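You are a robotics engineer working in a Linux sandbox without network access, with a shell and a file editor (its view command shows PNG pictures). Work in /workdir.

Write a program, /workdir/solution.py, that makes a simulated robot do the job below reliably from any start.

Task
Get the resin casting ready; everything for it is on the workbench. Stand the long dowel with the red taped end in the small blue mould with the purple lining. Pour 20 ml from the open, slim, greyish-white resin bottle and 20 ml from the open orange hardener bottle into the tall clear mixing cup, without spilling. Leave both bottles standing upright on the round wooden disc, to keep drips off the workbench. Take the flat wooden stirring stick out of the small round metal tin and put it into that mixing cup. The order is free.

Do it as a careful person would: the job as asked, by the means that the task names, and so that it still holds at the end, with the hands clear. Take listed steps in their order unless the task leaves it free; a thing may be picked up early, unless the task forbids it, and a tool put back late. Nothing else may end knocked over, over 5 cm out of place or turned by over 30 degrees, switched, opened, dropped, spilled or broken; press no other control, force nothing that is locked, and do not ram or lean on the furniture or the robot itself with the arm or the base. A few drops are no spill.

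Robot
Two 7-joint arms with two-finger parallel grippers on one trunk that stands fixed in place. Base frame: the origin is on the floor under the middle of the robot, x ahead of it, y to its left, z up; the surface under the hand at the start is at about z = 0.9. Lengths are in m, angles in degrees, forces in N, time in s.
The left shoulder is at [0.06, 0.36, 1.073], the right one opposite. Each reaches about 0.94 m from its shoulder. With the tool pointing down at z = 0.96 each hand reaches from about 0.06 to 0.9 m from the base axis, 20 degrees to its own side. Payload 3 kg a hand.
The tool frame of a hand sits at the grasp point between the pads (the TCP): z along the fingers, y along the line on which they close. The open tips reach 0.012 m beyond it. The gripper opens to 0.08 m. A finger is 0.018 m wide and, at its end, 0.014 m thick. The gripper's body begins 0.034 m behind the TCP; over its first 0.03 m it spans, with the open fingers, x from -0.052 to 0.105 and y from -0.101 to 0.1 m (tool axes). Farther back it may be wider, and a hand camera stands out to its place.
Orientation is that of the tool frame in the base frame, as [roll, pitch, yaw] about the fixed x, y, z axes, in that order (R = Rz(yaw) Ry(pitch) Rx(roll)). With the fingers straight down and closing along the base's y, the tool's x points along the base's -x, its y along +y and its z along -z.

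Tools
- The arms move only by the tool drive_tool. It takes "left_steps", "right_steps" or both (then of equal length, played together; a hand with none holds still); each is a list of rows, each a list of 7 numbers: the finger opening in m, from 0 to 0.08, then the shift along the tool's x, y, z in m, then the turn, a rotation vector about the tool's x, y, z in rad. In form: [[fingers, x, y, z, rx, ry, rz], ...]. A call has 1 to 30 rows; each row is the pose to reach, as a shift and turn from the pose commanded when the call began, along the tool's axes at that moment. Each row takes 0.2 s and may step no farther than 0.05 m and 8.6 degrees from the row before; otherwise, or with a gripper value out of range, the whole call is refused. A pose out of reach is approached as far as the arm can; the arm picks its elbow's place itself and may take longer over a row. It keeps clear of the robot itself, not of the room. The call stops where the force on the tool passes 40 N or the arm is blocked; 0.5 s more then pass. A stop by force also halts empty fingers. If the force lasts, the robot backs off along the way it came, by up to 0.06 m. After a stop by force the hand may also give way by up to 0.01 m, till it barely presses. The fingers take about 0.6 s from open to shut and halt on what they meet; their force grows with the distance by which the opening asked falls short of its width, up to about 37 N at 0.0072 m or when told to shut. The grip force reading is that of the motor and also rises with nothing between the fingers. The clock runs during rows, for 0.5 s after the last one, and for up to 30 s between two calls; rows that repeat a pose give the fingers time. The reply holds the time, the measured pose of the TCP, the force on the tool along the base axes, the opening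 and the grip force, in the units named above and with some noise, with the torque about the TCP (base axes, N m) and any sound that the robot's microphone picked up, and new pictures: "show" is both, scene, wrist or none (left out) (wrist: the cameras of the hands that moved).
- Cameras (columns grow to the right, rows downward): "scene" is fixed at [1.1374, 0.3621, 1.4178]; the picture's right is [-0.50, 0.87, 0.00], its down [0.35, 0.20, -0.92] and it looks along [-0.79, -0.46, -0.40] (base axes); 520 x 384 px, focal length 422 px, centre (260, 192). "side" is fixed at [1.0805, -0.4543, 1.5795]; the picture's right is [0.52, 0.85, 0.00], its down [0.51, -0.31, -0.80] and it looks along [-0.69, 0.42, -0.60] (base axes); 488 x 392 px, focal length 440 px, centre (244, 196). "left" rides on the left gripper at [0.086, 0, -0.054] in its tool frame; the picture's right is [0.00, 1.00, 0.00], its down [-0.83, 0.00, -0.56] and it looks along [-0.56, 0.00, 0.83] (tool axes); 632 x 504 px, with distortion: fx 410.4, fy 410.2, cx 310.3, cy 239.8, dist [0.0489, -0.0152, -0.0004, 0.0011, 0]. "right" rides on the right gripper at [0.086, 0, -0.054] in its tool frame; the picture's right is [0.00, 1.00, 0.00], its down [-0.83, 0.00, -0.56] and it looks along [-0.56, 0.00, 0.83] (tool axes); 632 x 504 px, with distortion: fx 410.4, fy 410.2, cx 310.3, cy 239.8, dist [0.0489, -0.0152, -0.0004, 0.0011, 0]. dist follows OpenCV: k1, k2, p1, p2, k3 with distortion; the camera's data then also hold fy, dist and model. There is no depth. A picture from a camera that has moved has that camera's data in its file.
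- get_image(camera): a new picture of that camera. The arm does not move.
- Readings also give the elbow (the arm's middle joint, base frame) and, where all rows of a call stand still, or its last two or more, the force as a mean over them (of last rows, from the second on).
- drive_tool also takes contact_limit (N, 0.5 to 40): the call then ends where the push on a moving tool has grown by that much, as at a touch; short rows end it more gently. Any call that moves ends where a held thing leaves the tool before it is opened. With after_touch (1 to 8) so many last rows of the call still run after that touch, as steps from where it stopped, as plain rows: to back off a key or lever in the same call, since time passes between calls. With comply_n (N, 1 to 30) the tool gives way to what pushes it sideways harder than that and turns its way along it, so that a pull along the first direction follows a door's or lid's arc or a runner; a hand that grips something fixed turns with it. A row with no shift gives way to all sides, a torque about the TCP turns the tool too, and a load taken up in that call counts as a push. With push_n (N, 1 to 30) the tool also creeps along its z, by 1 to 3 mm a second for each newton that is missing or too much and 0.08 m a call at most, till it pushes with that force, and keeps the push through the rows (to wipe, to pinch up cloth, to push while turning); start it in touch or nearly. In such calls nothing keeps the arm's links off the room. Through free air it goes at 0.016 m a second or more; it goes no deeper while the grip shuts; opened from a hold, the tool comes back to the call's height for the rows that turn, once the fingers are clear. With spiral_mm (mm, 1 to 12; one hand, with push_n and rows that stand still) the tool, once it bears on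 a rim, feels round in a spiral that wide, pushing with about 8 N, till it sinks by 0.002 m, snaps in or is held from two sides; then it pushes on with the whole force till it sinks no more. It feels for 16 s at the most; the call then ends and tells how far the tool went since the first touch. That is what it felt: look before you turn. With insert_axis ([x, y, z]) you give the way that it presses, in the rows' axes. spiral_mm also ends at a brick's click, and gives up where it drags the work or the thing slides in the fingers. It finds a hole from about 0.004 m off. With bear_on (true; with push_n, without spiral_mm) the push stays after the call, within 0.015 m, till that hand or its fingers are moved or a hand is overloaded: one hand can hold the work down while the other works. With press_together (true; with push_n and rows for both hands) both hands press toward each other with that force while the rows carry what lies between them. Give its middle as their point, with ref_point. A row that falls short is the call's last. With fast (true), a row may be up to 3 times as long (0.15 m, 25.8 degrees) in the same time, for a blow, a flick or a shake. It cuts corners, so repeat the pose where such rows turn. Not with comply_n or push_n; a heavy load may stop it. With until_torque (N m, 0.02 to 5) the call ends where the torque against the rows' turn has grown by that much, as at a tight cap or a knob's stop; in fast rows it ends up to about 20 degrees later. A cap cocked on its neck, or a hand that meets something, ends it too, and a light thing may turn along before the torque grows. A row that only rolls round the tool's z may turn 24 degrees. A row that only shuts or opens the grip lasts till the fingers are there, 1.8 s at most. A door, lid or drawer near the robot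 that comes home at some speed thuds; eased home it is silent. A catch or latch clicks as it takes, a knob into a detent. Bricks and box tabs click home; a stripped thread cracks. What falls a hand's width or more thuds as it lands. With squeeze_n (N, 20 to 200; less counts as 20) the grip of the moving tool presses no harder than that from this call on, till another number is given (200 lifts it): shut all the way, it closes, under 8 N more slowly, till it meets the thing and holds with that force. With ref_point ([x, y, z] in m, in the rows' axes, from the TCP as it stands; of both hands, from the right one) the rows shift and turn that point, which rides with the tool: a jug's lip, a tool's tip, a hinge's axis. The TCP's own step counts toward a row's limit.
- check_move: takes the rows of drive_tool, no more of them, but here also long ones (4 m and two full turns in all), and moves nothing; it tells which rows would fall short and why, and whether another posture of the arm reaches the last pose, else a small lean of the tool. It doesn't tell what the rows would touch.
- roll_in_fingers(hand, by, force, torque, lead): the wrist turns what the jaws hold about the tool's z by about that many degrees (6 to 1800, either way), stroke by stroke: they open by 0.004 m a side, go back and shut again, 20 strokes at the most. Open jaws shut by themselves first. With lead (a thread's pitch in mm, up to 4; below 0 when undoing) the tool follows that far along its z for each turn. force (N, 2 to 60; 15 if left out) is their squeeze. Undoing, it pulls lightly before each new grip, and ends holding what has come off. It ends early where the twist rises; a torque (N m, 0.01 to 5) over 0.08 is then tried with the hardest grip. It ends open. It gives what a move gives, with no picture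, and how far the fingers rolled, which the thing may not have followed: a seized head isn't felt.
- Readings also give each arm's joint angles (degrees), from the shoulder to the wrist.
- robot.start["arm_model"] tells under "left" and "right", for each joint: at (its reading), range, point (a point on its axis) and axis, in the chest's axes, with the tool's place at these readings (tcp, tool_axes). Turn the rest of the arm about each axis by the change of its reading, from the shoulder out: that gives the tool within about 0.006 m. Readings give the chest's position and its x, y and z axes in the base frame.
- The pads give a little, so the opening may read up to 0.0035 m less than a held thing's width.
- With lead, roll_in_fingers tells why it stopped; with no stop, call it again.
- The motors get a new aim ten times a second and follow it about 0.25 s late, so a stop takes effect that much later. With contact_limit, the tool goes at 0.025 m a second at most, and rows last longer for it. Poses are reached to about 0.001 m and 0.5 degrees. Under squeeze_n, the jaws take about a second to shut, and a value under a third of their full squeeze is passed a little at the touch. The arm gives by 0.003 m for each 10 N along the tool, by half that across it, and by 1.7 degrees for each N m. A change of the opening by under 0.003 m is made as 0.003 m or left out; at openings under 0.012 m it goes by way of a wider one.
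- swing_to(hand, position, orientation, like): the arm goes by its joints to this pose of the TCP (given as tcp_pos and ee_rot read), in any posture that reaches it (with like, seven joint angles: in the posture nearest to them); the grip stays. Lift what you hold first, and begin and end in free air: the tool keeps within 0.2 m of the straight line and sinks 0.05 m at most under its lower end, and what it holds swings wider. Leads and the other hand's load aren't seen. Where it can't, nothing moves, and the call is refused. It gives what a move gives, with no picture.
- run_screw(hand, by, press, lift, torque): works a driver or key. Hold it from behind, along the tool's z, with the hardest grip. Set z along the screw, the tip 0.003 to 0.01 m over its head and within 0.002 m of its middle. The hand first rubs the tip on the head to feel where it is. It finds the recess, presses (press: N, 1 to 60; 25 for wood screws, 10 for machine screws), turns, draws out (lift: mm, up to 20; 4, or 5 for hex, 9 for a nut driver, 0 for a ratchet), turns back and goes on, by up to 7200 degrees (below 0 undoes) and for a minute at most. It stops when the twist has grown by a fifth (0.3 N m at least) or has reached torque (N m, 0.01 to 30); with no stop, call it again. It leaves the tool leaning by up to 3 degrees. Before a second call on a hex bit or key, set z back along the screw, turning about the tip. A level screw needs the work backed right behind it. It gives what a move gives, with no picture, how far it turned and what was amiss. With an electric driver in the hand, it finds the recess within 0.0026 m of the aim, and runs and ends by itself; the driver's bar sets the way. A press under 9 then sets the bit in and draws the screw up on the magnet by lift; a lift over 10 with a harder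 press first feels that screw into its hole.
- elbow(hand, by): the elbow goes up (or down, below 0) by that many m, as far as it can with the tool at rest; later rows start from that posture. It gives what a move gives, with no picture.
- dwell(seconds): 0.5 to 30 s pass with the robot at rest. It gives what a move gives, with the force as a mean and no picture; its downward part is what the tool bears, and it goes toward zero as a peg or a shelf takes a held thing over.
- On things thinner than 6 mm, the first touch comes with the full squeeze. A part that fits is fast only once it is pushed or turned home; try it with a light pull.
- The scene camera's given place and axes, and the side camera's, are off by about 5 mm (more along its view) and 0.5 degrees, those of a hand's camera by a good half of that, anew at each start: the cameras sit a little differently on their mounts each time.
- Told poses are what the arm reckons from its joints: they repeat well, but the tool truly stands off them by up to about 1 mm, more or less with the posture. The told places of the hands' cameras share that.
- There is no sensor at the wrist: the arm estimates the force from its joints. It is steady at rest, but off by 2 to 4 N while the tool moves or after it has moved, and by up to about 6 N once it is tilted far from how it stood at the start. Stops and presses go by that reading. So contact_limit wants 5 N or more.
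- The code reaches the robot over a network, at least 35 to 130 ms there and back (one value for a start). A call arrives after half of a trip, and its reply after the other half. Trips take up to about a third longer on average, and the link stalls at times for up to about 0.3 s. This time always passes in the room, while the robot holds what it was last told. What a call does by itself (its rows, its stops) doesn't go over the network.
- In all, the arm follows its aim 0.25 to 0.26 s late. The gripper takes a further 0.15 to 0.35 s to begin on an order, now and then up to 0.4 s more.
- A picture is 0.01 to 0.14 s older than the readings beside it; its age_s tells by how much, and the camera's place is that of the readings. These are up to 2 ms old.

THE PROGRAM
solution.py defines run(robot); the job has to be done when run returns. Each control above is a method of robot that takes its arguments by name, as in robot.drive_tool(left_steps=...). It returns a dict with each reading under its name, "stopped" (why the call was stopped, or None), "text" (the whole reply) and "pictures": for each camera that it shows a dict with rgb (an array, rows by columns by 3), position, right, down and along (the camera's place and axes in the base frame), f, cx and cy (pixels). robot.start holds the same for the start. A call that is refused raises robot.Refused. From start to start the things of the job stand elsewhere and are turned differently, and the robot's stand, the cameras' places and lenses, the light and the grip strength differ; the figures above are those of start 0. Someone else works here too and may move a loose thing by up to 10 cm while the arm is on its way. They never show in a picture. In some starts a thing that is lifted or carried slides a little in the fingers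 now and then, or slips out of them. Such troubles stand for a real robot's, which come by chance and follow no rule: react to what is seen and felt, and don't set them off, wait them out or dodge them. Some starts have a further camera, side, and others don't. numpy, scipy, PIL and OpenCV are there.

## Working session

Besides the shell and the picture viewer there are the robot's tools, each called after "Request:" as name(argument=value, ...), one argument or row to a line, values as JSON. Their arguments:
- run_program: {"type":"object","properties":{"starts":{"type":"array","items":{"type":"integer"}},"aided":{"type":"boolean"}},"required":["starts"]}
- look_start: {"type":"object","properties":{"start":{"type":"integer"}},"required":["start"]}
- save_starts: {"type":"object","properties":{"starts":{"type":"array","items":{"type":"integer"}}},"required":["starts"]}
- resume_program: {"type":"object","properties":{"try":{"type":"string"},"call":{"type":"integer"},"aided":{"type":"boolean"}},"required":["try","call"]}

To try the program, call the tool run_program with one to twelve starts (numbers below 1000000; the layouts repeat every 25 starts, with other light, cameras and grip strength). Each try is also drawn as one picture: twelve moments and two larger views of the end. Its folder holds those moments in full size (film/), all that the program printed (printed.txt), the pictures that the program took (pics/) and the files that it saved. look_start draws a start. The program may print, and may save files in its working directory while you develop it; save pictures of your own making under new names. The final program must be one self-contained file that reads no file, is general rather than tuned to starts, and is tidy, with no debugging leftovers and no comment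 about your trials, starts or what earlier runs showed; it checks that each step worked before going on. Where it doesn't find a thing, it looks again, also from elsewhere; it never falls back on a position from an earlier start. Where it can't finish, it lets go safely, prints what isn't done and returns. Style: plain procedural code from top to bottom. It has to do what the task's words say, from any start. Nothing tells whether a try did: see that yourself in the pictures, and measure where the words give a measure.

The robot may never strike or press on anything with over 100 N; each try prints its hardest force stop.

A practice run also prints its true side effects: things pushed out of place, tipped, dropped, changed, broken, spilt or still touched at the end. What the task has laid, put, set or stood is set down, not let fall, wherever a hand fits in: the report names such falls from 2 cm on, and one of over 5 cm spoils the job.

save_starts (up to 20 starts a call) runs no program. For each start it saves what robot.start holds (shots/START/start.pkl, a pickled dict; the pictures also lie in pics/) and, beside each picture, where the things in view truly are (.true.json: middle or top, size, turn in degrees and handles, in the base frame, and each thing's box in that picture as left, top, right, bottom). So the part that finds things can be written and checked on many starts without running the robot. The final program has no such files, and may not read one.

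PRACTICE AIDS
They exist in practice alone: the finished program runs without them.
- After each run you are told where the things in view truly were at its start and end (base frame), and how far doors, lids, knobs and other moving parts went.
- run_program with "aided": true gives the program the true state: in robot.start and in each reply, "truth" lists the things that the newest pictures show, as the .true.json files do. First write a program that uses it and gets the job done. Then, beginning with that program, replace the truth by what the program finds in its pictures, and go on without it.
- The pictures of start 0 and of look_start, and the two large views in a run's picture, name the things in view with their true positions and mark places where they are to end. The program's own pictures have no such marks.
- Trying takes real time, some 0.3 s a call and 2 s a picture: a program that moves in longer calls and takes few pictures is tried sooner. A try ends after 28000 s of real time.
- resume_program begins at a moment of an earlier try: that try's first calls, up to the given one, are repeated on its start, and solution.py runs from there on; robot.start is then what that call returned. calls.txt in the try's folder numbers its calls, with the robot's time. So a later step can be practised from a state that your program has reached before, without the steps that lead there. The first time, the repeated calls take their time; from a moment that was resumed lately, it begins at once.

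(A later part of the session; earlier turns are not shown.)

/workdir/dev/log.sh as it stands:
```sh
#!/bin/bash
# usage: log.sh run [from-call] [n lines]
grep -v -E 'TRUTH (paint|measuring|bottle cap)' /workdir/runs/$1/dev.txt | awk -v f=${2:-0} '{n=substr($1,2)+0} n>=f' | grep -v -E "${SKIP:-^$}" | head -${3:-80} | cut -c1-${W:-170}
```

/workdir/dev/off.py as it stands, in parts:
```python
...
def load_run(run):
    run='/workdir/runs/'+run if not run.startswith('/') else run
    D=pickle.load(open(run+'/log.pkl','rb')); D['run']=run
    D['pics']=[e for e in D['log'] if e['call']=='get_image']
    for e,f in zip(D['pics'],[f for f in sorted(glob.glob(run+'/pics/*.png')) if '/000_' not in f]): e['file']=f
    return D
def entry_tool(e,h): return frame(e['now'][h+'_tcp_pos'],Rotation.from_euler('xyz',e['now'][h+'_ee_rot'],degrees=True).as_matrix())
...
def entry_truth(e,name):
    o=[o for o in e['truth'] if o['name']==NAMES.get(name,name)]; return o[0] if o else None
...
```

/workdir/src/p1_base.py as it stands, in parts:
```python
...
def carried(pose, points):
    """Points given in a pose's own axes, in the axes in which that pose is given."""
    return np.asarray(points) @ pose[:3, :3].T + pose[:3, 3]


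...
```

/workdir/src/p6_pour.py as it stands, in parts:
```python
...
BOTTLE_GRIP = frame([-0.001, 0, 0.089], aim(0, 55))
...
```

Request:
run_program(
  starts=[25,26,27,28,29,30,31,32,33,34,35,36],
  aided=true,
)

```text
start 25: the program did not end by itself; ended at 66 s after 46 calls; force stops 0; side effects: none; picture: runs/012_start25/film.png
truly, at the start (base frame, m): taped dowel middle [0.362, 0.282, 0.903], turned -7.0 degrees; silicone mould middle [0.398, 0.103, 0.931], turned 90.0 degrees; resin bottle middle [0.436, -0.185, 0.96], turned 2.0 degrees; mixing cup middle [0.623, -0.085, 0.947], turned 90.0 degrees; round table top middle [0.4, -0.337, 0.909], turned -4.0 degrees; hardener bottle middle [0.629, -0.399, 0.96], turned -150.0 degrees; stirring stick middle [0.571, 0.231, 0.954], turned 85.0 degrees; resin box lid middle [0.424, 0.379, 1.042], turned to 36.5 degrees (shut 0.0, open 170.0); putty plug middle [0.771, 0.145, 1.007], turned 90.0 degrees; stick tin middle [0.56, 0.22, 0.934], turned 90.0 degrees; measuring cup middle [0.569, 0.132, 0.916], turned -120.0 degrees; vase middle [0.771, 0.145, 0.96], turned 90.0 degrees; measuring cup middle [0.575, 0.064, 0.916], turned 110.0 degrees; resin box middle [0.423, 0.379, 0.963], turned 60.0 degrees; plywood offcut middle [0.415, 0.141, 0.906], turned 94.0 degrees; crumpled cling film middle [0.398, 0.098, 0.918]
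truly, at the end (base frame, m): taped dowel middle [0.362, 0.282, 0.903], turned -7.0 degrees; silicone mould middle [0.398, 0.103, 0.931], turned 90.0 degrees; resin bottle middle [0.436, -0.185, 0.96], turned 2.0 degrees; mixing cup middle [0.623, -0.085, 0.947], turned 90.0 degrees; round table top middle [0.4, -0.337, 0.909], turned -4.0 degrees; hardener bottle middle [0.629, -0.399, 0.96], turned -150.0 degrees; stirring stick middle [0.571, 0.231, 0.954], turned 85.0 degrees; resin box lid middle [0.424, 0.379, 1.042], turned to 36.5 degrees (shut 0.0, open 170.0); sheathing tape middle [0.43, -0.6, 0.93], turned 90.0 degrees; resin box middle [0.423, 0.379, 0.963], turned 60.0 degrees; tape scrap middle [0.355, 0.621, 0.911], turned 26.0 degrees; paint stand middle [0.409, 0.636, 0.925], turned 24.0 degrees; paint stand middle [0.259, 0.688, 0.925], turned 82.0 degrees
truly, parts that move: resin box lid turns from 0 (shut) to 170 (open) degrees: 36.5 at the start, 36.5 to 36.5 on the way, 36.5 at the end

start 26: the program ran to its end; ended at 676 s after 338 calls; force stops 0; side effects: none; picture: runs/012_start26/film.png
truly, at the start (base frame, m): taped dowel middle [0.412, 0.332, 0.903], turned -7.0 degrees; silicone mould middle [0.448, 0.153, 0.931], turned 90.0 degrees; resin bottle middle [0.48, -0.1, 0.96], turned 90.0 degrees; mixing cup middle [0.609, -0.012, 0.947], turned 63.0 degrees; round table top middle [0.413, -0.275, 0.909], turned 105.0 degrees; hardener bottle middle [0.802, -0.121, 0.96], turned 33.0 degrees; stirring stick middle [0.621, 0.281, 0.954], turned 85.0 degrees; resin box lid middle [0.474, 0.429, 1.042], turned to 36.5 degrees (shut 0.0, open 170.0); stick tin middle [0.61, 0.27, 0.934], turned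 90.0 degrees; putty plug middle [0.82, 0.195, 1.007], turned 90.0 degrees; measuring cup middle [0.619, 0.182, 0.916], turned -120.0 degrees; measuring cup middle [0.625, 0.114, 0.916], turned 110.0 degrees; resin box middle [0.473, 0.429, 0.963], turned 60.0 degrees; vase middle [0.82, 0.195, 0.96], turned 90.0 degrees; plywood offcut middle [0.465, 0.191, 0.906], turned 94.0 degrees; crumpled cling film middle [0.448, 0.148, 0.918]
truly, at the end (base frame, m): taped dowel middle [0.391, 0.187, 1.011], turned -30.0 degrees; silicone mould middle [0.448, 0.153, 0.931], turned 89.0 degrees; resin bottle middle [0.366, -0.274, 0.978], turned -46.0 degrees; mixing cup middle [0.609, -0.012, 0.947], turned 63.0 degrees; round table top middle [0.413, -0.275, 0.909], turned 105.0 degrees; hardener bottle middle [0.462, -0.262, 0.978], turned -177.0 degrees; stirring stick middle [0.603, -0.011, 0.955], turned 180.0 degrees; resin box lid middle [0.474, 0.429, 1.042], turned to 36.5 degrees (shut 0.0, open 170.0); resin box middle [0.473, 0.429, 0.963], turned 60.0 degrees; sheathing tape middle [0.48, -0.55, 0.93], turned 90.0 degrees; tape measure middle [0.38, -0.73, 0.933], turned 110.0 degrees; tape scrap middle [0.405, 0.671, 0.911], turned 26.0 degrees; paint stand middle [0.459, 0.686, 0.925], turned 24.0 degrees
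truly, parts that move: resin box lid turns from 0 (shut) to 170 (open) degrees: 36.5 at the start, 36.5 to 36.5 on the way, 36.5 at the end
clock 675.6 calls 338 real 2054 {'resin': 21.4, 'hardener': 20.4} undone []

start 27: the program ran to its end; ended at 1003 s after 507 calls; force stops 0; side effects: none; picture: runs/012_start27/film.png
truly, at the start (base frame, m): taped dowel middle [0.341, 0.451, 0.903], turned -153.0 degrees; silicone mould middle [0.398, 0.053, 0.931], turned 90.0 degrees; resin bottle middle [0.39, -0.2, 0.96], turned -14.0 degrees; mixing cup middle [0.59, -0.132, 0.947], turned -138.0 degrees; round table top middle [0.459, -0.443, 0.909], turned -94.0 degrees; hardener bottle middle [0.811, -0.186, 0.96], turned 7.0 degrees; stirring stick middle [0.571, 0.181, 0.954], turned 85.0 degrees; resin box lid middle [0.424, 0.329, 1.042], turned to 36.5 degrees (shut 0.0, open 170.0); bottle cap middle [0.7, -0.35, 0.908], turned 90.0 degrees; bottle cap middle [0.7, -0.42, 0.908], turned 90.0 degrees; putty scrap middle [0.636, -0.244, 0.901], turned 62.0 degrees; masking tape middle [0.65, -0.55, 0.917], turned 90.0 degrees; resin box middle [0.423, 0.329, 0.963], turned 60.0 degrees; stick tin middle [0.56, 0.17, 0.934], turned 90.0 degrees; plywood offcut middle [0.415, 0.091, 0.906], turned 94.0 degrees; crumpled cling film middle [0.398, 0.048, 0.918]
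truly, at the end (base frame, m): taped dowel middle [0.34, 0.02, 1.01], turned 31.0 degrees; silicone mould middle [0.399, 0.054, 0.931], turned 91.0 degrees; resin bottle middle [0.423, -0.407, 0.978], turned 54.0 degrees; mixing cup middle [0.59, -0.132, 0.947], turned -138.0 degrees; round table top middle [0.459, -0.443, 0.909], turned -94.0 degrees; hardener bottle middle [0.492, -0.409, 0.978], turned 175.0 degrees; stirring stick middle [0.584, -0.132, 0.955], turned 180.0 degrees; resin box lid middle [0.424, 0.329, 1.042], turned to 36.5 degrees (shut 0.0, open 170.0); sheathing tape middle [0.43, -0.65, 0.93], turned 90.0 degrees; paint stand middle [0.409, 0.586, 0.925], turned 24.0 degrees; tape scrap middle [0.355, 0.571, 0.911], turned 26.0 degrees; paint stand middle [0.378, 0.67, 0.924], turned 102.0 degrees; paint stand middle [0.259, 0.638, 0.925], turned 82.0 degrees; resin box middle [0.423, 0.329, 0.963], turned 60.0 degrees
truly, parts that move: resin box lid turns from 0 (shut) to 170 (open) degrees: 36.5 at the start, 36.5 to 36.5 on the way, 36.5 at the end
Setback in standing the dowel in the mould: the dowel is not to be found
Setback in standing the dowel in the mould: the dowel is not to be found
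Setback in standing the dowel in the mould: the dowel is not to be found
Setback in standing the dowel in the mould: the dowel is not to be found
clock 1002.6 calls 507 real 2690 {'resin': 25.4, 'hardener': 20.6} undone ['standing the dowel in the']

start 28: the program ran to its end; ended at 990 s after 559 calls; force stops 0; side effects: none; picture: runs/012_start28/film.png
truly, at the start (base frame, m): taped dowel middle [0.507, 0.319, 0.903], turned -91.0 degrees; silicone mould middle [0.397, 0.054, 0.931], turned 90.0 degrees; resin bottle middle [0.489, -0.223, 0.96], turned -160.0 degrees; mixing cup middle [0.717, -0.12, 0.947], turned 100.0 degrees; round table top middle [0.373, -0.419, 0.909], turned 42.0 degrees; hardener bottle middle [0.603, -0.372, 0.96], turned 99.0 degrees; stirring stick middle [0.571, 0.181, 0.954], turned 85.0 degrees; resin box lid middle [0.424, 0.329, 1.042], turned to 36.5 degrees (shut 0.0, open 170.0); stick tin middle [0.56, 0.17, 0.934], turned 90.0 degrees; crumpled cling film middle [0.398, 0.049, 0.918]; measuring cup middle [0.568, 0.082, 0.916], turned -120.0 degrees; plywood offcut middle [0.414, 0.091, 0.906], turned 94.0 degrees; measuring cup middle [0.574, 0.014, 0.916], turned 110.0 degrees; putty plug middle [0.77, 0.095, 1.007], turned 90.0 degrees; putty scrap middle [0.636, -0.244, 0.901], turned 62.0 degrees; bottle cap middle [0.7, -0.35, 0.908], turned 90.0 degrees
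truly, at the end (base frame, m): taped dowel middle [0.463, 0.055, 1.011], turned 179.0 degrees; silicone mould middle [0.398, 0.054, 0.931], turned 90.0 degrees; resin bottle middle [0.331, -0.394, 0.978], turned -100.0 degrees; mixing cup middle [0.717, -0.12, 0.947], turned 100.0 degrees; round table top middle [0.373, -0.419, 0.909], turned 42.0 degrees; hardener bottle middle [0.42, -0.407, 0.978], turned -81.0 degrees; stirring stick middle [0.735, -0.136, 0.961], turned -44.0 degrees; resin box lid middle [0.424, 0.329, 1.042], turned to 36.5 degrees (shut 0.0, open 170.0); sheathing tape middle [0.43, -0.65, 0.93], turned 90.0 degrees; paint stand middle [0.409, 0.586, 0.925], turned 24.0 degrees; tape scrap middle [0.355, 0.571, 0.911], turned 26.0 degrees; paint stand middle [0.377, 0.67, 0.924], turned 102.0 degrees; paint stand middle [0.259, 0.638, 0.925], turned 82.0 degrees; resin box middle [0.423, 0.33, 0.963], turned 60.0 degrees
truly, parts that move: resin box lid turns from 0 (shut) to 170 (open) degrees: 36.5 at the start, 36.5 to 36.5 on the way, 36.5 at the end
Setback in standing the dowel in the mould: the dowel is not to be found
Setback in standing the dowel in the mould: the dowel is not to be found
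Setback in standing the dowel in the mould: the dowel is not to be found
Setback in standing the dowel in the mould: the dowel is not to be found
Setback in standing the dowel in the mould: the dowel is not to be found
clock 990.3 calls 559 real 2730 {'resin': 21.9, 'hardener': 19.9} undone ['standing the dowel in the']

start 29: the program did not end by itself; ended at 65 s after 45 calls; force stops 0; side effects: none; picture: runs/012_start29/film.png
truly, at the start (base frame, m): taped dowel middle [0.556, 0.29, 0.903], turned 179.0 degrees; silicone mould middle [0.398, 0.103, 0.931], turned 90.0 degrees; resin bottle middle [0.396, -0.176, 0.96], turned -65.0 degrees; mixing cup middle [0.687, -0.055, 0.947], turned 74.0 degrees; round table top middle [0.382, -0.347, 0.909], turned -176.0 degrees; hardener bottle middle [0.782, -0.134, 0.96], turned -72.0 degrees; stirring stick middle [0.571, 0.231, 0.954], turned 85.0 degrees; resin box lid middle [0.424, 0.379, 1.042], turned to 36.5 degrees (shut 0.0, open 170.0); putty scrap middle [0.636, -0.194, 0.901], turned 62.0 degrees; bottle cap middle [0.7, -0.3, 0.908], turned 90.0 degrees; crumpled cling film middle [0.398, 0.098, 0.918]; bottle cap middle [0.7, -0.37, 0.908], turned 90.0 degrees; stick tin middle [0.56, 0.22, 0.934], turned 90.0 degrees; plywood offcut middle [0.415, 0.141, 0.906], turned 94.0 degrees; measuring cup middle [0.569, 0.132, 0.916], turned -120.0 degrees; measuring cup middle [0.575, 0.064, 0.916], turned 110.0 degrees
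truly, at the end (base frame, m): taped dowel middle [0.556, 0.29, 0.903], turned 179.0 degrees; silicone mould middle [0.398, 0.103, 0.931], turned 90.0 degrees; resin bottle middle [0.396, -0.176, 0.96], turned -65.0 degrees; mixing cup middle [0.687, -0.055, 0.947], turned 74.0 degrees; round table top middle [0.382, -0.347, 0.909], turned -176.0 degrees; hardener bottle middle [0.782, -0.134, 0.96], turned -72.0 degrees; stirring stick middle [0.571, 0.231, 0.954], turned 85.0 degrees; resin box lid middle [0.424, 0.379, 1.042], turned to 36.5 degrees (shut 0.0, open 170.0); sheathing tape middle [0.43, -0.6, 0.93], turned 90.0 degrees; resin box middle [0.423, 0.379, 0.963], turned 60.0 degrees; tape scrap middle [0.355, 0.621, 0.911], turned 26.0 degrees; paint stand middle [0.409, 0.636, 0.925], turned 24.0 degrees; paint stand middle [0.259, 0.688, 0.925], turned 82.0 degrees
truly, parts that move: resin box lid turns from 0 (shut) to 170 (open) degrees: 36.5 at the start, 36.5 to 36.5 on the way, 36.5 at the end

start 30: the program ran to its end; ended at 1032 s after 523 calls; force stops 0; side effects: none; picture: runs/012_start30/film.png
truly, at the start (base frame, m): taped dowel middle [0.362, 0.282, 0.903], turned -7.0 degrees; silicone mould middle [0.397, 0.104, 0.931], turned 90.0 degrees; resin bottle middle [0.603, -0.283, 0.96], turned 155.0 degrees; mixing cup middle [0.565, -0.042, 0.947], turned -175.0 degrees; round table top middle [0.359, -0.38, 0.909], turned 90.0 degrees; hardener bottle middle [0.667, -0.029, 0.96], turned 39.0 degrees; stirring stick middle [0.571, 0.231, 0.954], turned 85.0 degrees; resin box lid middle [0.424, 0.379, 1.042], turned to 36.5 degrees (shut 0.0, open 170.0); stick tin middle [0.56, 0.22, 0.934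], turned 90.0 degrees; putty plug middle [0.77, 0.145, 1.007], turned 90.0 degrees; resin box middle [0.423, 0.38, 0.963], turned 60.0 degrees; measuring cup middle [0.568, 0.132, 0.916], turned -120.0 degrees; vase middle [0.77, 0.145, 0.96], turned 90.0 degrees; putty scrap middle [0.636, -0.194, 0.901], turned 62.0 degrees; bottle cap middle [0.7, -0.3, 0.908], turned 90.0 degrees; measuring cup middle [0.574, 0.064, 0.916], turned 110.0 degrees
truly, at the end (base frame, m): taped dowel middle [0.342, 0.136, 1.011], turned -30.0 degrees; silicone mould middle [0.399, 0.103, 0.931], turned 91.0 degrees; resin bottle middle [0.314, -0.367, 0.978], turned -86.0 degrees; mixing cup middle [0.565, -0.042, 0.947], turned -175.0 degrees; round table top middle [0.359, -0.38, 0.909], turned 90.0 degrees; hardener bottle middle [0.401, -0.402, 0.978], turned 84.0 degrees; stirring stick middle [0.559, -0.044, 0.955], turned -174.0 degrees; resin box lid middle [0.424, 0.379, 1.042], turned to 36.5 degrees (shut 0.0, open 170.0); sheathing tape middle [0.43, -0.6, 0.93], turned 90.0 degrees; resin box middle [0.423, 0.38, 0.963], turned 60.0 degrees; tape scrap middle [0.355, 0.621, 0.911], turned 26.0 degrees; paint stand middle [0.409, 0.636, 0.925], turned 24.0 degrees; paint stand middle [0.259, 0.688, 0.925], turned 82.0 degrees
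truly, parts that move: resin box lid turns from 0 (shut) to 170 (open) degrees: 36.5 at the start, 36.5 to 36.5 on the way, 36.5 at the end
Setback in standing the dowel in the mould: the dowel is not to be found
Setback in standing the dowel in the mould: the dowel is not to be found
Setback in standing the dowel in the mould: the dowel is not to be found
Setback in standing the dowel in the mould: the dowel is not to be found
clock 1032.3 calls 523 real 2794 {'resin': 21.4, 'hardener': 21.1} undone ['standing the dowel in the']

start 31: the program ran to its end; ended at 669 s after 337 calls; force stops 0; side effects: none; picture: runs/012_start31/film.png
truly, at the start (base frame, m): taped dowel middle [0.412, 0.332, 0.903], turned -7.0 degrees; silicone mould middle [0.448, 0.153, 0.931], turned 90.0 degrees; resin bottle middle [0.399, -0.112, 0.96], turned 63.0 degrees; mixing cup middle [0.636, -0.034, 0.947], turned 24.0 degrees; round table top middle [0.45, -0.303, 0.909], turned 75.0 degrees; hardener bottle middle [0.744, -0.086, 0.96], turned 15.0 degrees; stirring stick middle [0.621, 0.281, 0.954], turned 85.0 degrees; resin box lid middle [0.474, 0.429, 1.042], turned to 36.5 degrees (shut 0.0, open 170.0); bottle cap middle [0.75, -0.25, 0.908], turned 90.0 degrees; bottle cap middle [0.75, -0.32, 0.908], turned 90.0 degrees; crumpled cling film middle [0.448, 0.148, 0.918]; putty scrap middle [0.686, -0.144, 0.901], turned 62.0 degrees; masking tape middle [0.7, -0.45, 0.917], turned 90.0 degrees; plywood offcut middle [0.465, 0.191, 0.906], turned 94.0 degrees; wood splint middle [0.393, 0.084, 0.902], turned 94.0 degrees; stick tin middle [0.61, 0.27, 0.934], turned 90.0 degrees
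truly, at the end (base frame, m): taped dowel middle [0.395, 0.184, 1.011], turned -30.0 degrees; silicone mould middle [0.453, 0.153, 0.931], turned 90.0 degrees; resin bottle middle [0.402, -0.289, 0.978], turned 89.0 degrees; mixing cup middle [0.636, -0.034, 0.947], turned 24.0 degrees; round table top middle [0.45, -0.303, 0.909], turned 75.0 degrees; hardener bottle middle [0.496, -0.289, 0.978], turned 93.0 degrees; stirring stick middle [0.625, -0.033, 0.957], turned 180.0 degrees; resin box lid middle [0.474, 0.429, 1.042], turned to 36.5 degrees (shut 0.0, open 170.0); resin box middle [0.473, 0.429, 0.963], turned 60.0 degrees; sheathing tape middle [0.48, -0.55, 0.93], turned 90.0 degrees; tape measure middle [0.38, -0.73, 0.933], turned 110.0 degrees; tape scrap middle [0.405, 0.671, 0.911], turned 26.0 degrees; paint stand middle [0.459, 0.686, 0.925], turned 24.0 degrees
truly, parts that move: resin box lid turns from 0 (shut) to 170 (open) degrees: 36.5 at the start, 36.5 to 36.5 on the way, 36.5 at the end
clock 669.2 calls 337 real 1851 {'resin': 20.1, 'hardener': 20.1} undone []

start 32: the program ran to its end; ended at 1041 s after 519 calls; force stops 0; side effects: none; picture: runs/012_start32/film.png
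truly, at the start (base frame, m): taped dowel middle [0.362, 0.282, 0.903], turned -7.0 degrees; silicone mould middle [0.398, 0.103, 0.931], turned 90.0 degrees; resin bottle middle [0.491, -0.124, 0.96], turned -95.0 degrees; mixing cup middle [0.69, -0.022, 0.947], turned 29.0 degrees; round table top middle [0.355, -0.291, 0.909], turned -93.0 degrees; hardener bottle middle [0.694, -0.228, 0.96], turned -32.0 degrees; stirring stick middle [0.571, 0.231, 0.954], turned 85.0 degrees; putty plug middle [0.771, 0.145, 1.007], turned 90.0 degrees; resin box lid middle [0.424, 0.379, 1.042], turned to 36.5 degrees (shut 0.0, open 170.0); stick tin middle [0.56, 0.22, 0.934], turned 90.0 degrees; measuring cup middle [0.569, 0.132, 0.916], turned -120.0 degrees; vase middle [0.771, 0.145, 0.96], turned 90.0 degrees; measuring cup middle [0.575, 0.064, 0.916], turned 110.0 degrees; resin box middle [0.423, 0.379, 0.963], turned 60.0 degrees; plywood offcut middle [0.415, 0.141, 0.906], turned 94.0 degrees; crumpled cling film middle [0.398, 0.098, 0.918]
truly, at the end (base frame, m): taped dowel middle [0.34, 0.134, 1.011], turned -30.0 degrees; silicone mould middle [0.398, 0.103, 0.931], turned 90.0 degrees; resin bottle middle [0.307, -0.293, 0.978], turned -65.0 degrees; mixing cup middle [0.69, -0.022, 0.947], turned 29.0 degrees; round table top middle [0.355, -0.291, 0.909], turned -93.0 degrees; hardener bottle middle [0.398, -0.316, 0.978], turned 163.0 degrees; stirring stick middle [0.684, -0.023, 0.955], turned -165.0 degrees; resin box lid middle [0.424, 0.379, 1.042], turned to 36.5 degrees (shut 0.0, open 170.0); sheathing tape middle [0.43, -0.6, 0.93], turned 90.0 degrees; resin box middle [0.423, 0.379, 0.963], turned 60.0 degrees; tape scrap middle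 [0.355, 0.621, 0.911], turned 26.0 degrees; paint stand middle [0.409, 0.636, 0.925], turned 24.0 degrees; paint stand middle [0.259, 0.688, 0.925], turned 82.0 degrees
truly, parts that move: resin box lid turns from 0 (shut) to 170 (open) degrees: 36.5 at the start, 36.5 to 36.5 on the way, 36.5 at the end
Setback in standing the dowel in the mould: the dowel is not to be found
Setback in standing the dowel in the mould: the dowel is not to be found
Setback in standing the dowel in the mould: the dowel is not to be found
Setback in standing the dowel in the mould: the dowel is not to be found
clock 1041.2 calls 519 real 2796 {'resin': 22.9, 'hardener': 21.4} undone ['standing the dowel in the']

start 33: the program did not end by itself; ended at 376 s after 212 calls; force stops 0; side effects: hardener bottle tipped; hardener bottle is still touched; picture: runs/012_start33/film.png
truly, at the start (base frame, m): taped dowel middle [0.412, 0.282, 0.903], turned -7.0 degrees; silicone mould middle [0.448, 0.103, 0.931], turned 90.0 degrees; resin bottle middle [0.672, -0.254, 0.96], turned 173.0 degrees; mixing cup middle [0.615, -0.093, 0.947], turned 80.0 degrees; round table top middle [0.476, -0.361, 0.909], turned 135.0 degrees; hardener bottle middle [0.682, -0.369, 0.96], turned 70.0 degrees; stirring stick middle [0.621, 0.231, 0.954], turned 85.0 degrees; resin box lid middle [0.474, 0.379, 1.042], turned to 36.5 degrees (shut 0.0, open 170.0); crumpled cling film middle [0.448, 0.098, 0.918]; stick tin middle [0.61, 0.22, 0.934], turned 90.0 degrees; plywood offcut middle [0.465, 0.141, 0.906], turned 94.0 degrees; resin box middle [0.473, 0.379, 0.963], turned 60.0 degrees; measuring cup middle [0.619, 0.132, 0.916], turned -120.0 degrees; measuring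 cup middle [0.625, 0.064, 0.916], turned 110.0 degrees; putty plug middle [0.82, 0.145, 1.007], turned 90.0 degrees
truly, at the end (base frame, m): taped dowel middle [0.412, 0.282, 0.903], turned -7.0 degrees; silicone mould middle [0.448, 0.103, 0.931], turned 90.0 degrees; resin bottle middle [0.672, -0.254, 0.96], turned 173.0 degrees; mixing cup middle [0.615, -0.093, 0.947], turned 80.0 degrees; round table top middle [0.476, -0.361, 0.909], turned 135.0 degrees; hardener bottle middle [0.639, -0.158, 1.037], turned -157.0 degrees; stirring stick middle [0.621, 0.231, 0.954], turned 85.0 degrees; measuring cup middle [0.625, 0.064, 0.916], turned 110.0 degrees; bottle cap middle [0.75, -0.3, 0.908], turned 90.0 degrees; measuring cup middle [0.619, 0.132, 0.916], turned -120.0 degrees; bottle cap middle [0.75, -0.37, 0.908], turned 90.0 degrees; crumpled cling film middle [0.448, 0.098, 0.918]; wood splint middle [0.393, 0.034, 0.902], turned 94.0 degrees; putty plug middle [0.82, 0.145, 1.007], turned 90.0 degrees; plywood offcut middle [0.465, 0.141, 0.906], turned 94.0 degrees; vase middle [0.82, 0.145, 0.96], turned 90.0 degrees
truly, parts that move: resin box lid turns from 0 (shut) to 170 (open) degrees: 36.5 at the start, 36.5 to 36.5 on the way, 36.5 at the end
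Setback in pouring 20 ml of resin and standing its bottle on the disc: the resin bottle is no longer where it was
Setback in pouring 20 ml of resin and standing its bottle on the disc: the right arm stopped: it fell short by 0.008 m and 2 degrees
Setback in pouring 20 ml of resin and standing its bottle on the disc: the resin bottle is no longer where it was

start 34: the program did not end by itself; ended at 68 s after 45 calls; force stops 0; side effects: none; picture: runs/012_start34/film.png
truly, at the start (base frame, m): taped dowel middle [0.399, 0.25, 0.903], turned -176.0 degrees; silicone mould middle [0.398, 0.053, 0.931], turned 90.0 degrees; resin bottle middle [0.51, -0.32, 0.96], turned 179.0 degrees; mixing cup middle [0.74, -0.106, 0.947], turned 99.0 degrees; round table top middle [0.33, -0.378, 0.909], turned 2.0 degrees; hardener bottle middle [0.498, -0.07, 0.96], turned -125.0 degrees; stirring stick middle [0.571, 0.181, 0.954], turned 85.0 degrees; resin box lid middle [0.424, 0.329, 1.042], turned to 36.5 degrees (shut 0.0, open 170.0); stick tin middle [0.56, 0.17, 0.934], turned 90.0 degrees; putty plug middle [0.771, 0.095, 1.007], turned 90.0 degrees; measuring cup middle [0.569, 0.082, 0.916], turned -120.0 degrees; measuring cup middle [0.575, 0.014, 0.916], turned 110.0 degrees; vase middle [0.771, 0.095, 0.96], turned 90.0 degrees; resin box middle [0.423, 0.329, 0.963], turned 60.0 degrees; plywood offcut middle [0.415, 0.091, 0.906], turned 94.0 degrees; crumpled cling film middle [0.398, 0.048, 0.918]
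truly, at the end (base frame, m): taped dowel middle [0.399, 0.25, 0.903], turned -176.0 degrees; silicone mould middle [0.398, 0.053, 0.931], turned 90.0 degrees; resin bottle middle [0.51, -0.32, 0.96], turned 179.0 degrees; mixing cup middle [0.74, -0.106, 0.947], turned 99.0 degrees; round table top middle [0.33, -0.378, 0.909], turned 2.0 degrees; hardener bottle middle [0.498, -0.07, 0.96], turned -125.0 degrees; stirring stick middle [0.571, 0.181, 0.954], turned 85.0 degrees; resin box lid middle [0.424, 0.329, 1.042], turned to 36.5 degrees (shut 0.0, open 170.0); sheathing tape middle [0.43, -0.65, 0.93], turned 90.0 degrees; paint stand middle [0.409, 0.586, 0.925], turned 24.0 degrees; tape scrap middle [0.355, 0.571, 0.911], turned 26.0 degrees; paint stand middle [0.378, 0.67, 0.924], turned 102.0 degrees; paint stand middle [0.259, 0.638, 0.925], turned 82.0 degrees; resin box middle [0.423, 0.329, 0.963], turned 60.0 degrees
truly, parts that move: resin box lid turns from 0 (shut) to 170 (open) degrees: 36.5 at the start, 36.5 to 36.5 on the way, 36.5 at the end

start 35: the program did not end by itself; ended at 65 s after 45 calls; force stops 0; side effects: none; picture: runs/012_start35/film.png
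truly, at the start (base frame, m): taped dowel middle [0.383, 0.31, 0.903], turned 2.0 degrees; silicone mould middle [0.397, 0.104, 0.931], turned 90.0 degrees; resin bottle middle [0.528, -0.356, 0.96], turned -69.0 degrees; mixing cup middle [0.513, -0.078, 0.947], turned 21.0 degrees; round table top middle [0.324, -0.397, 0.909], turned -86.0 degrees; hardener bottle middle [0.667, -0.018, 0.96], turned 160.0 degrees; stirring stick middle [0.571, 0.231, 0.954], turned 85.0 degrees; resin box lid middle [0.424, 0.379, 1.042], turned to 36.5 degrees (shut 0.0, open 170.0); putty plug middle [0.77, 0.145, 1.007], turned 90.0 degrees; stick tin middle [0.56, 0.22, 0.934], turned 90.0 degrees; measuring cup middle [0.568, 0.132, 0.916], turned -120.0 degrees; putty scrap middle [0.636, -0.194, 0.901], turned 62.0 degrees; resin box middle [0.423, 0.38, 0.963], turned 60.0 degrees; vase middle [0.77, 0.145, 0.96], turned 90.0 degrees; bottle cap middle [0.7, -0.3, 0.908], turned 90.0 degrees; measuring cup middle [0.574, 0.064, 0.916], turned 110.0 degrees
truly, at the end (base frame, m): taped dowel middle [0.383, 0.31, 0.903], turned 2.0 degrees; silicone mould middle [0.397, 0.104, 0.931], turned 90.0 degrees; resin bottle middle [0.528, -0.356, 0.96], turned -69.0 degrees; mixing cup middle [0.513, -0.078, 0.947], turned 21.0 degrees; round table top middle [0.324, -0.397, 0.909], turned -86.0 degrees; hardener bottle middle [0.667, -0.018, 0.96], turned 160.0 degrees; stirring stick middle [0.571, 0.231, 0.954], turned 85.0 degrees; resin box lid middle [0.424, 0.379, 1.042], turned to 36.5 degrees (shut 0.0, open 170.0); sheathing tape middle [0.43, -0.6, 0.93], turned 90.0 degrees; resin box middle [0.423, 0.38, 0.963], turned 60.0 degrees; tape scrap middle [0.355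, 0.621, 0.911], turned 26.0 degrees; paint stand middle [0.409, 0.636, 0.925], turned 24.0 degrees; paint stand middle [0.259, 0.688, 0.925], turned 82.0 degrees
truly, parts that move: resin box lid turns from 0 (shut) to 170 (open) degrees: 36.5 at the start, 36.5 to 36.5 on the way, 36.5 at the end

start 36: the program ran to its end; ended at 1013 s after 513 calls; force stops 1, the hardest at 40 N; side effects: none; picture: runs/012_start36/film.png
truly, at the start (base frame, m): taped dowel middle [0.329, 0.229, 0.903], turned -176.0 degrees; silicone mould middle [0.397, 0.054, 0.931], turned 90.0 degrees; resin bottle middle [0.5, -0.22, 0.96], turned 121.0 degrees; mixing cup middle [0.654, -0.186, 0.947], turned 21.0 degrees; round table top middle [0.41, -0.447, 0.909], turned 79.0 degrees; hardener bottle middle [0.672, -0.039, 0.96], turned -174.0 degrees; stirring stick middle [0.571, 0.181, 0.954], turned 85.0 degrees; resin box lid middle [0.424, 0.329, 1.042], turned to 36.5 degrees (shut 0.0, open 170.0); crumpled cling film middle [0.398, 0.049, 0.918]; stick tin middle [0.56, 0.17, 0.934], turned 90.0 degrees; measuring cup middle [0.568, 0.082, 0.916], turned -120.0 degrees; plywood offcut middle [0.414, 0.091, 0.906], turned 94.0 degrees; measuring cup middle [0.574, 0.014, 0.916], turned 110.0 degrees; putty scrap middle [0.636, -0.244, 0.901], turned 62.0 degrees; bottle cap middle [0.7, -0.35, 0.908], turned 90.0 degrees; putty plug middle [0.77, 0.095, 1.007], turned 90.0 degrees
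truly, at the end (base frame, m): taped dowel middle [0.444, 0.008, 1.011], turned 135.0 degrees; silicone mould middle [0.397, 0.055, 0.931], turned 90.0 degrees; resin bottle middle [0.368, -0.421, 0.978], turned 124.0 degrees; mixing cup middle [0.654, -0.186, 0.947], turned 21.0 degrees; round table top middle [0.41, -0.447, 0.909], turned 79.0 degrees; hardener bottle middle [0.452, -0.423, 0.978], turned -173.0 degrees; stirring stick middle [0.654, -0.179, 0.955], turned 103.0 degrees; resin box lid middle [0.424, 0.329, 1.042], turned to 36.5 degrees (shut 0.0, open 170.0); sheathing tape middle [0.43, -0.65, 0.93], turned 90.0 degrees; paint stand middle [0.409, 0.586, 0.925], turned 24.0 degrees; tape scrap middle [0.355, 0.571, 0.911], turned 26.0 degrees; paint stand middle [0.377, 0.67, 0.924], turned 102.0 degrees; paint stand middle [0.259, 0.638, 0.925], turned 82.0 degrees; resin box middle [0.423, 0.33, 0.963], turned 60.0 degrees
truly, parts that move: resin box lid turns from 0 (shut) to 170 (open) degrees: 36.5 at the start, 36.5 to 36.5 on the way, 36.5 at the end
Setback in standing the dowel in the mould: the right arm stopped: stopped in row 6 (right hand): the force on the tool passed its limit at 40 N (the readings are from after the stop); the commanded pose is now the measured one
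Setback in standing the dowel in the mould: the dowel is not to be found
Setback in standing the dowel in the mould: the dowel is not to be found
Setback in standing the dowel in the mould: the dowel is not to be found
clock 1012.7 calls 513 real 3452 {'resin': 20.4, 'hardener': 19.4} undone ['standing the dowel in the']
```

```bash
cd /workdir; free -m; cat /sys/fs/cgroup/memory.max /sys/fs/cgroup/memory.events /sys/fs/cgroup/memory.peak 2>/dev/null; for s in 25 29 33 34 35; do echo == $s; ls runs/012_start$s; tail -3 runs/012_start$s/printed.txt | cut -c1-300; tail -3 runs/012_start$s/dev.txt | cut -c1-200; tail -2 runs/012_start$s/calls.txt | cut -c1-200; done; df -h /workdir | tail -1
```

```text
               total        used        free      shared  buff/cache   available
Mem:            3984         359        3580          13         269        3625
Swap:              0           0           0
== 25
calls.txt
dev.txt
film
film.png
pics
printed.txt
solution.py
[43 61s] TRUTH paint stand [0.409, 0.636, 0.925] -> [0.259, 0.688, 0.925] tilt 0 tag survey
[45 63s] TRUTH paint stand [0.259, 0.688, 0.925] -> [0.409, 0.636, 0.925] tilt 0 tag survey
[45 63s] TRUTH paint stand [0.409, 0.636, 0.925] -> [0.259, 0.688, 0.925] tilt 0 tag survey
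45 63.3 s get_image
46 65.6 s swing_to
== 29
calls.txt
dev.txt
film
film.png
pics
printed.txt
solution.py
[42 61s] TRUTH paint stand [0.409, 0.636, 0.925] -> [0.259, 0.688, 0.925] tilt 0 tag survey
[44 63s] TRUTH paint stand [0.259, 0.688, 0.925] -> [0.409, 0.636, 0.925] tilt 0 tag survey
[44 63s] TRUTH paint stand [0.409, 0.636, 0.925] -> [0.259, 0.688, 0.925] tilt 0 tag survey
44 62.7 s get_image
45 65.0 s swing_to
== 33
calls.txt
dev.txt
film
film.png
pics
printed.txt
solution.py
Setback in pouring 20 ml of resin and standing its bottle on the disc: the resin bottle is no longer where it was
Setback in pouring 20 ml of resin and standing its bottle on the disc: the right arm stopped: it fell short by 0.008 m and 2 degrees
Setback in pouring 20 ml of resin and standing its bottle on the disc: the resin bottle is no longer where it was
[211 371s] hold None error [-2.  -0.4 -0.9]
[211 371s] cup 0.93 [-0.5 -0.5]
[211 371s] level 49.8 score 1.87 rival 0.4
211 371.2 s get_image
212 376.0 s drive_tool
== 34
calls.txt
dev.txt
film
film.png
pics
printed.txt
solution.py
[44 65s] TRUTH paint stand [0.259, 0.638, 0.925] -> [0.409, 0.586, 0.925] tilt 0 tag survey
[44 65s] TRUTH paint stand [0.409, 0.586, 0.925] -> [0.378, 0.67, 0.924] tilt 0 tag survey
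[44 65s] TRUTH paint stand [0.378, 0.67, 0.924] -> [0.259, 0.638, 0.925] tilt 0 tag survey
44 65.4 s get_image
45 67.7 s swing_to
== 35
calls.txt
dev.txt
film
film.png
pics
printed.txt
solution.py
[44 62s] TRUTH paint stand [0.259, 0.688, 0.925] -> [0.409, 0.636, 0.925] tilt 0 tag survey
[44 62s] TRUTH paint stand [0.409, 0.636, 0.925] -> [0.259, 0.688, 0.925] tilt 0 tag survey
[45 65s] calib 1705 198 0.003 [ 2.9 -3.9  1.6 -9.3 -5.2  8.4]
44 62.5 s get_image
45 64.8 s swing_to
/dev/vda        252G  2.9G   79G   4% /
```

```bash
cd /workdir; SKIP='calib|TRUTH|locate|on disc|in cup' dev/log.sh 012_start27 0 120
```

```text
[45 70s] dowel in mould 0.07 [-308.8  266.1  -78. ] elev 80/0 az 138/-153.0
[45 70s] choose take the resin 38 [(0.29, 75)]
[45 70s] print -42 grab 75 off 63
[48 104s] near resin 0.99 [-0.7  1.   0. ] [-0.7  0.7]
[50 106s] near resin 0.97 [-0.3  1.   0. ] [-0.3  0.7]
[55 114s] choose pour the resin 56 [(0.42, (160, 0))]
[57 120s] hold None error [ 0.5  0.3 -0.5]
[57 120s] cup 1.05 [-0.  0.]
[57 120s] level 65.8 score 1.13 rival 0.21
[59 130s] dip 82.0 82.2 None
[62 135s] hold None error [ 0.  -0.6 -0.7]
[62 135s] cup 1.05 [-0.  0.]
[62 135s] level 60.2 score 1.05 rival 0.31
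[64 145s] dip 84.5 84.5 None
[67 150s] hold None error [ 1.4  0.1 -1.4]
[67 150s] cup 1.07 [-0.  0.]
[67 150s] level 52.6 score 0.93 rival 0.28
[69 160s] dip 85.1 84.5 None
[72 165s] hold None error [ 2.6  0.3 -0.8]
[72 165s] cup 1.01 [-0. -1.]
[72 165s] level 52.4 score 0.96 rival 0.23
[74 176s] dip 86.4 86.5 None
[77 181s] hold None error [ 2.8  0.  -1.6]
[77 181s] cup 1.08 [-0.  0.]
[77 181s] level 45.6 score 1.13 rival 0.15
[78 183s] choose stand the resin on the disc 13 [(0.77, (135, 0))]
[80 187s] hold None error [ 2.3  0.2 -0.7]
[80 187s] disc 0.79 [-0.5  0.5]
[81 194s] touch right True [ 0.4251 -0.4092  1.008 ] short 0.009
[82 195s] touch right True [ 0.4251 -0.4094  1.008 ] short 0.009
[131 264s] dowel in mould 0.03 [-229.9  331.4  -87.9] elev 79/0 az 154/-153.0
[131 264s] choose take the hardener 30 [(0.98, 15)]
[131 264s] print -84 grab 15 off 81
[134 268s] near hardener 0.89 [1.  0.7 0. ] [0.7 0.3]
[136 270s] near hardener 0.95 [-2.   0.3  0. ] [-2.3 -0. ]
[141 280s] choose pour the hardener 56 [(0.5, (110, 0))]
[143 289s] hold None error [-0.1 -0.3 -0.4]
[143 289s] cup 1.0 [-0.5  0.5]
[143 289s] level 63.6 score 1.45 rival 0.33
[145 300s] dip 82.7 82.4 None
[148 305s] hold None error [ 0.3 -0.1 -0.4]
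[148 305s] cup 1.0 [-0.5 -0.5]
[148 305s] level 60.8 score 1.39 rival 0.47
[150 317s] dip 86.0 85.9 None
[153 322s] hold None error [ 0.4 -0.3 -0.3]
[153 322s] cup 1.05 [-0.5 -0.5]
[153 322s] level 47.2 score 0.83 rival 0.43
[154 326s] choose stand the hardener on the disc 31 [(0.86, (180, 225))]
[156 332s] hold None error [ 1.6  0.7 -0.7]
[156 332s] disc 0.73 [0.5 0. ]
[157 339s] touch right True [ 0.4947 -0.4092  1.0073] short 0.0083
[158 340s] touch right True [ 0.4947 -0.4092  1.0073] short 0.0083
[207 424s] dowel in mould -0.0 [-260.  -136.8  182.1] elev 38/0 az 78/-153.0
[207 424s] stick 0.7 [-0.5 -2.1  2.9] elev 57/63 az 86/85.0
[207 424s] takes 17 [(0.76, ('left', (-16, 90)))] direct 4
[207 424s] choose take the stick 4 [(0.69, ('left', (-16, 90)))]
[210 445s] near tin 0.72 [1. 0. 0.] [ 2. -1.]
[212 449s] gap 0.0015
[214 454s] choose put the stick into the cup 9 [(0.69, 90)]
[216 461s] cup 1.62 [-0. -1.] stick [ 0.5 -7.5  0.5] elev 90/90 az 180/-177.0
[218 469s] touch left False [ 0.5899 -0.1328  1.0143] short 0.0007
[267 552s] dowel in mould 0.03 [ 318.1  193.  -256.2] elev 69/0 az -111/-153.0
[267 552s] dowel 0.45 [-0.5 -0.5 -0.8] elev 0/0 az 27/-153.0
[267 552s] takes 13 [(0.11, ('left', (55, -26, 180)))] direct 4
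[267 552s] choose take the dowel 4 [(0.11, ('left', (55, -26, 180)))]
[270 578s] near dowel 0.85 0.0
[272 582s] gap 0.0055
[274 588s] choose put the dowel into the mould 19 [(0.62, -150)]
[275 596s] choose look at the mould 47 [(0.92, (120, 65))]
[280 606s] watch mould [0.397 0.054 0.9  ] 0.76 [-1.  1.]
[280 606s] in hand 0.45 slid 0.002 error [ 0.7  0.1 -2. ] elev 70/70 az -150/30.0 [-6.   0.1 -0.2] elev 73/70 az -150/30.0
[331 693s] dowel in mould 0.12 [-21.3  40.3 -10.4] elev 68/48 az -111/31.0
[331 693s] Setback in standing the dowel in the mould: the dowel is not to be found
[375 772s] dowel in mould 0.11 [-28.7  25.7  -5. ] elev 66/48 az -127/31.0
[375 772s] Setback in standing the dowel in the mould: the dowel is not to be found
[419 850s] dowel in mould 0.08 [-30.7 -47.7 -19.2] elev 81/48 az 160/31.0
[419 850s] Setback in standing the dowel in the mould: the dowel is not to be found
[463 927s] dowel in mould 0.14 [-19.2  43.4 -14. ] elev 71/48 az -105/31.0
[463 927s] Setback in standing the dowel in the mould: the dowel is not to be found
[507 1003s] dowel in mould 0.03 [ 24.4 -41.2  -6.5] elev 37/48 az 178/31.0
[507 1003s] clock 1002.6 calls 507 real 2690 {'resin': 25.4, 'hardener': 20.6} undone ['standing the dowel in the']
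```

```bash
cd /workdir; cat > /tmp/a.py <<'E'
exec(open('dev/off.py').read())
import re
for s in (26,27,28,30,31,32,33,36):
    run=f'012_start{s}'
    try: D=load_run(run); E={e['n']:e for e in D['pics']}
    except Exception: E={}
    out=''
    for l in open(f'runs/{run}/dev.txt'):
        w=l.split(); n=int(w[0][1:]) if l[0]=='[' else 0
        if len(w)>3 and w[2]=='choose' and w[3]=='pour': print(out); out=f'{s} {w[5]} {w[-2]}{w[-1]}: '; name=w[5]
        if len(w)>3 and w[2]=='level':
            t=''
            if n in E:
                o=entry_truth(E[n],name); P=entry_tool(E[n],'right')@np.linalg.inv(BOTTLE_GRIP)
                if o: t=f"t{o['tilt']}x{(carried(np.linalg.inv(P),o['centre'])[0]*1000):.1f}"
            out+=f'{w[3]}({t}) '
        if len(w)>3 and w[2]=='dip': out+=f'| {w[3]}/{w[4]} '
        if len(w)>3 and w[2]=='hold' and w[3]!='None': out+='SLID'+' '.join(w[3:6])
    print(out,end='')
E
python3 /tmp/a.py; echo; SKIP='calib|TRUTH (stick|plyw|paint|meas|bottle cap)|on disc|in cup|dowel in' dev/log.sh 012_start33 0 60
```

```text
26 resin (110,0))]: 68.6(t0x-1.5) | 81.2/81.1 64.2(t0x-1.4) | 84.0/83.6 56.2(t0x-1.3) | 84.9/84.9 51.6(t0x-1.1) 
26 hardener (120,0))]: 57.4(t1x-1.0) | 84.6/84.4 52.4(t0x-0.4) | 87.2/87.2 42.6(t0x-0.8) | 87.2/87.1 41.2(t0x-0.6) 
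27 resin (160,0))]: 65.8(t0x0.5) | 82.0/82.2 60.2(t0x0.0) | 84.5/84.5 52.6(t0x1.4) | 85.1/84.5 52.4(t1x2.6) | 86.4/86.5 45.6(t0x2.8) 
27 hardener (110,0))]: 63.6(t0x-0.1) | 82.7/82.4 60.8(t0x0.3) | 86.0/85.9 47.2(t0x0.4) 
28 resin (100,0))]: 52.4(t0x1.1) | 86.1/86.0 47.4(t0x1.6) | 88.7/88.7 37.6(t0x0.8) | 88.7/88.4 37.6(t0x1.5) | 89.5/89.5 35.0(t0x1.0) 
28 hardener (90,0))]: 50.2(t0x0.9) | 86.8/87.1 43.0(t0x0.3) | 88.7/88.6 37.6(t0x0.8) | 89.6/89.5 35.6(t0x0.8) | 90.0/89.7 34.4(t0x0.5) 
30 resin (140,0))]: 68.4(t1x-1.7) | 81.2/81.2 63.2(t1x-1.5) | 83.8/83.7 54.6(t0x-1.4) | 84.2/83.8 54.0(t1x-1.4) | 84.7/84.5 51.4(t0x-1.5) 
30 hardener (110,0))]: 67.4(t1x-0.7) | 81.5/81.3 62.0(t0x-1.2) | 84.0/83.9 54.2(t0x-0.7) | 84.7/84.4 53.4(t0x-0.3) | 85.3/85.0 50.6(t0x-0.2) 
31 resin (110,0))]: 62.4(t0x0.3) | 83.1/83.2 56.8(t0x-0.5) | 85.5/85.5 50.0(t0x0.6) | 86.4/86.3 46.4(t0x1.2) 
31 hardener (110,0))]: 64.0(t1x-0.2) | 82.6/82.4 60.4(t0x0.3) | 85.6/85.4 49.6(t0x0.4) | 85.7/85.5 48.0(t0x1.1) 
32 resin (120,-20))]: 60.4(t0x1.0) | 83.7/83.7 54.0(t0x1.7) | 85.9/85.9 46.4(t0x1.4) | 86.2/86.1 46.0(t0x0.7) | 87.2/87.3 42.2(t0x0.9) 
32 hardener (100,0))]: 48.8(t1x-1.9) | 87.2/87.4 40.0(t1x-1.7) | 88.7/88.3 36.2(t0x-1.7) | 89.7/89.7 31.8(t0x-1.5) 
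33 hardener (110,0))]: 58.0() | 84.4/84.4 49.8() 
36 resin (100,0))]: 58.8(t1x1.2) | 84.2/84.1 54.8(t0x1.4) | 87.1/86.6 46.6(t0x1.4) | 88.0/87.8 42.6(t0x2.0) 
36 hardener (80,0))]: 58.6(t0x0.3) | 84.2/83.9 54.2(t0x1.2) | 87.0/87.0 44.2(t0x1.0) | 87.1/87.3 43.2(t0x1.1) 
[44 68s] locate cup [ 0.6155 -0.0935  0.9   ] 1.11 [ 0.5 -0.5]
[44 68s] locate mould [0.448 0.103 0.9  ] 0.79 [0. 0.]
[44 68s] locate disc [ 0.4765 -0.3615  0.9   ] 0.74 [ 0.5 -0.5]
[44 68s] locate resin [ 0.6743 -0.255   0.9   ] 0.8 [ 2.3 -1. ]
[44 68s] locate tin [0.611 0.22  0.9  ] 0.63 [ 1. -0.]
[44 68s] choose take the resin 34 [(0.77, 45)]
[44 68s] print -45 grab 45 off 90
[47 102s] near resin 0.9 [ 9.  11.7  0. ] [11.3 10.7]
[47 102s] Setback in pouring 20 ml of resin and standing its bottle on the disc: the resin bottle is no longer where it was
[93 166s] locate cup [ 0.615 -0.093  0.9  ] 1.08 [-0. -0.]
[93 166s] locate mould [0.448 0.103 0.9  ] 0.8 [0. 0.]
[93 166s] locate disc [ 0.4775 -0.362   0.9   ] 0.73 [ 1.5 -1. ]
[93 166s] locate resin [ 0.6743 -0.255   0.9   ] 0.8 [ 2.3 -1. ]
[93 166s] locate tin [0.611 0.22  0.9  ] 0.64 [ 1. -0.]
[93 166s] choose take the resin 34 [(0.67, 30)]
[93 166s] print -48 grab 30 off 78
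[96 177s] near resin 0.82 [-0.3  1.3  0. ] [2.  0.3]
[98 179s] near resin 0.86 [-2.   1.7  0. ] [0.3 0.7]
[99 181s] Setback in pouring 20 ml of resin and standing its bottle on the disc: the right arm stopped: it fell short by 0.008 m and 2 degrees
[145 245s] locate cup [ 0.6155 -0.0935  0.9   ] 1.13 [ 0.5 -0.5]
[145 245s] locate mould [0.448 0.103 0.9  ] 0.8 [0. 0.]
[145 245s] locate disc [ 0.477 -0.361  0.9  ] 0.73 [ 1. -0.]
[145 245s] locate resin [ 0.6747 -0.2547  0.9   ] 0.76 [ 2.7 -0.7]
[145 245s] locate tin [0.611 0.22  0.9  ] 0.6 [ 1. -0.]
[145 245s] choose take the resin 35 [(0.58, 60)]
[145 245s] print -46 grab 60 off 74
[148 256s] near resin 0.95 [ 5.3 13.   0. ] [ 8.  12.3]
[148 256s] Setback in pouring 20 ml of resin and standing its bottle on the disc: the resin bottle is no longer where it was
[194 321s] locate cup [ 0.615 -0.093  0.9  ] 1.14 [-0. -0.]
[194 321s] locate mould [0.448 0.103 0.9  ] 0.8 [0. 0.]
[194 321s] locate disc [ 0.4765 -0.3615  0.9   ] 0.76 [ 0.5 -0.5]
[194 321s] locate hardener [ 0.6823 -0.3697  0.9   ] 0.84 [ 0.3 -0.7]
[194 321s] locate tin [0.611 0.22  0.9  ] 0.61 [ 1. -0.]
[194 321s] choose take the hardener 23 [(0.21, -60)]
[194 321s] print 16 grab -60 off 76
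[197 337s] near hardener 1.0 [0.3 0.3 0. ] [ 0.7 -0.3]
[199 339s] near hardener 1.0 [0. 2. 0.] [0.3 1.3]
[204 347s] choose pour the hardener 33 [(0.47, (110, 0))]
[206 356s] hold None error [-2.  -0.2 -1.3]
[206 356s] cup 0.92 [-0.5 -0.5]
[206 356s] level 58.0 score 2.18 rival 0.63
[208 366s] dip 84.4 84.4 None
[211 371s] hold None error [-2.  -0.4 -0.9]
[211 371s] cup 0.93 [-0.5 -0.5]
[211 371s] level 49.8 score 1.87 rival 0.4
```

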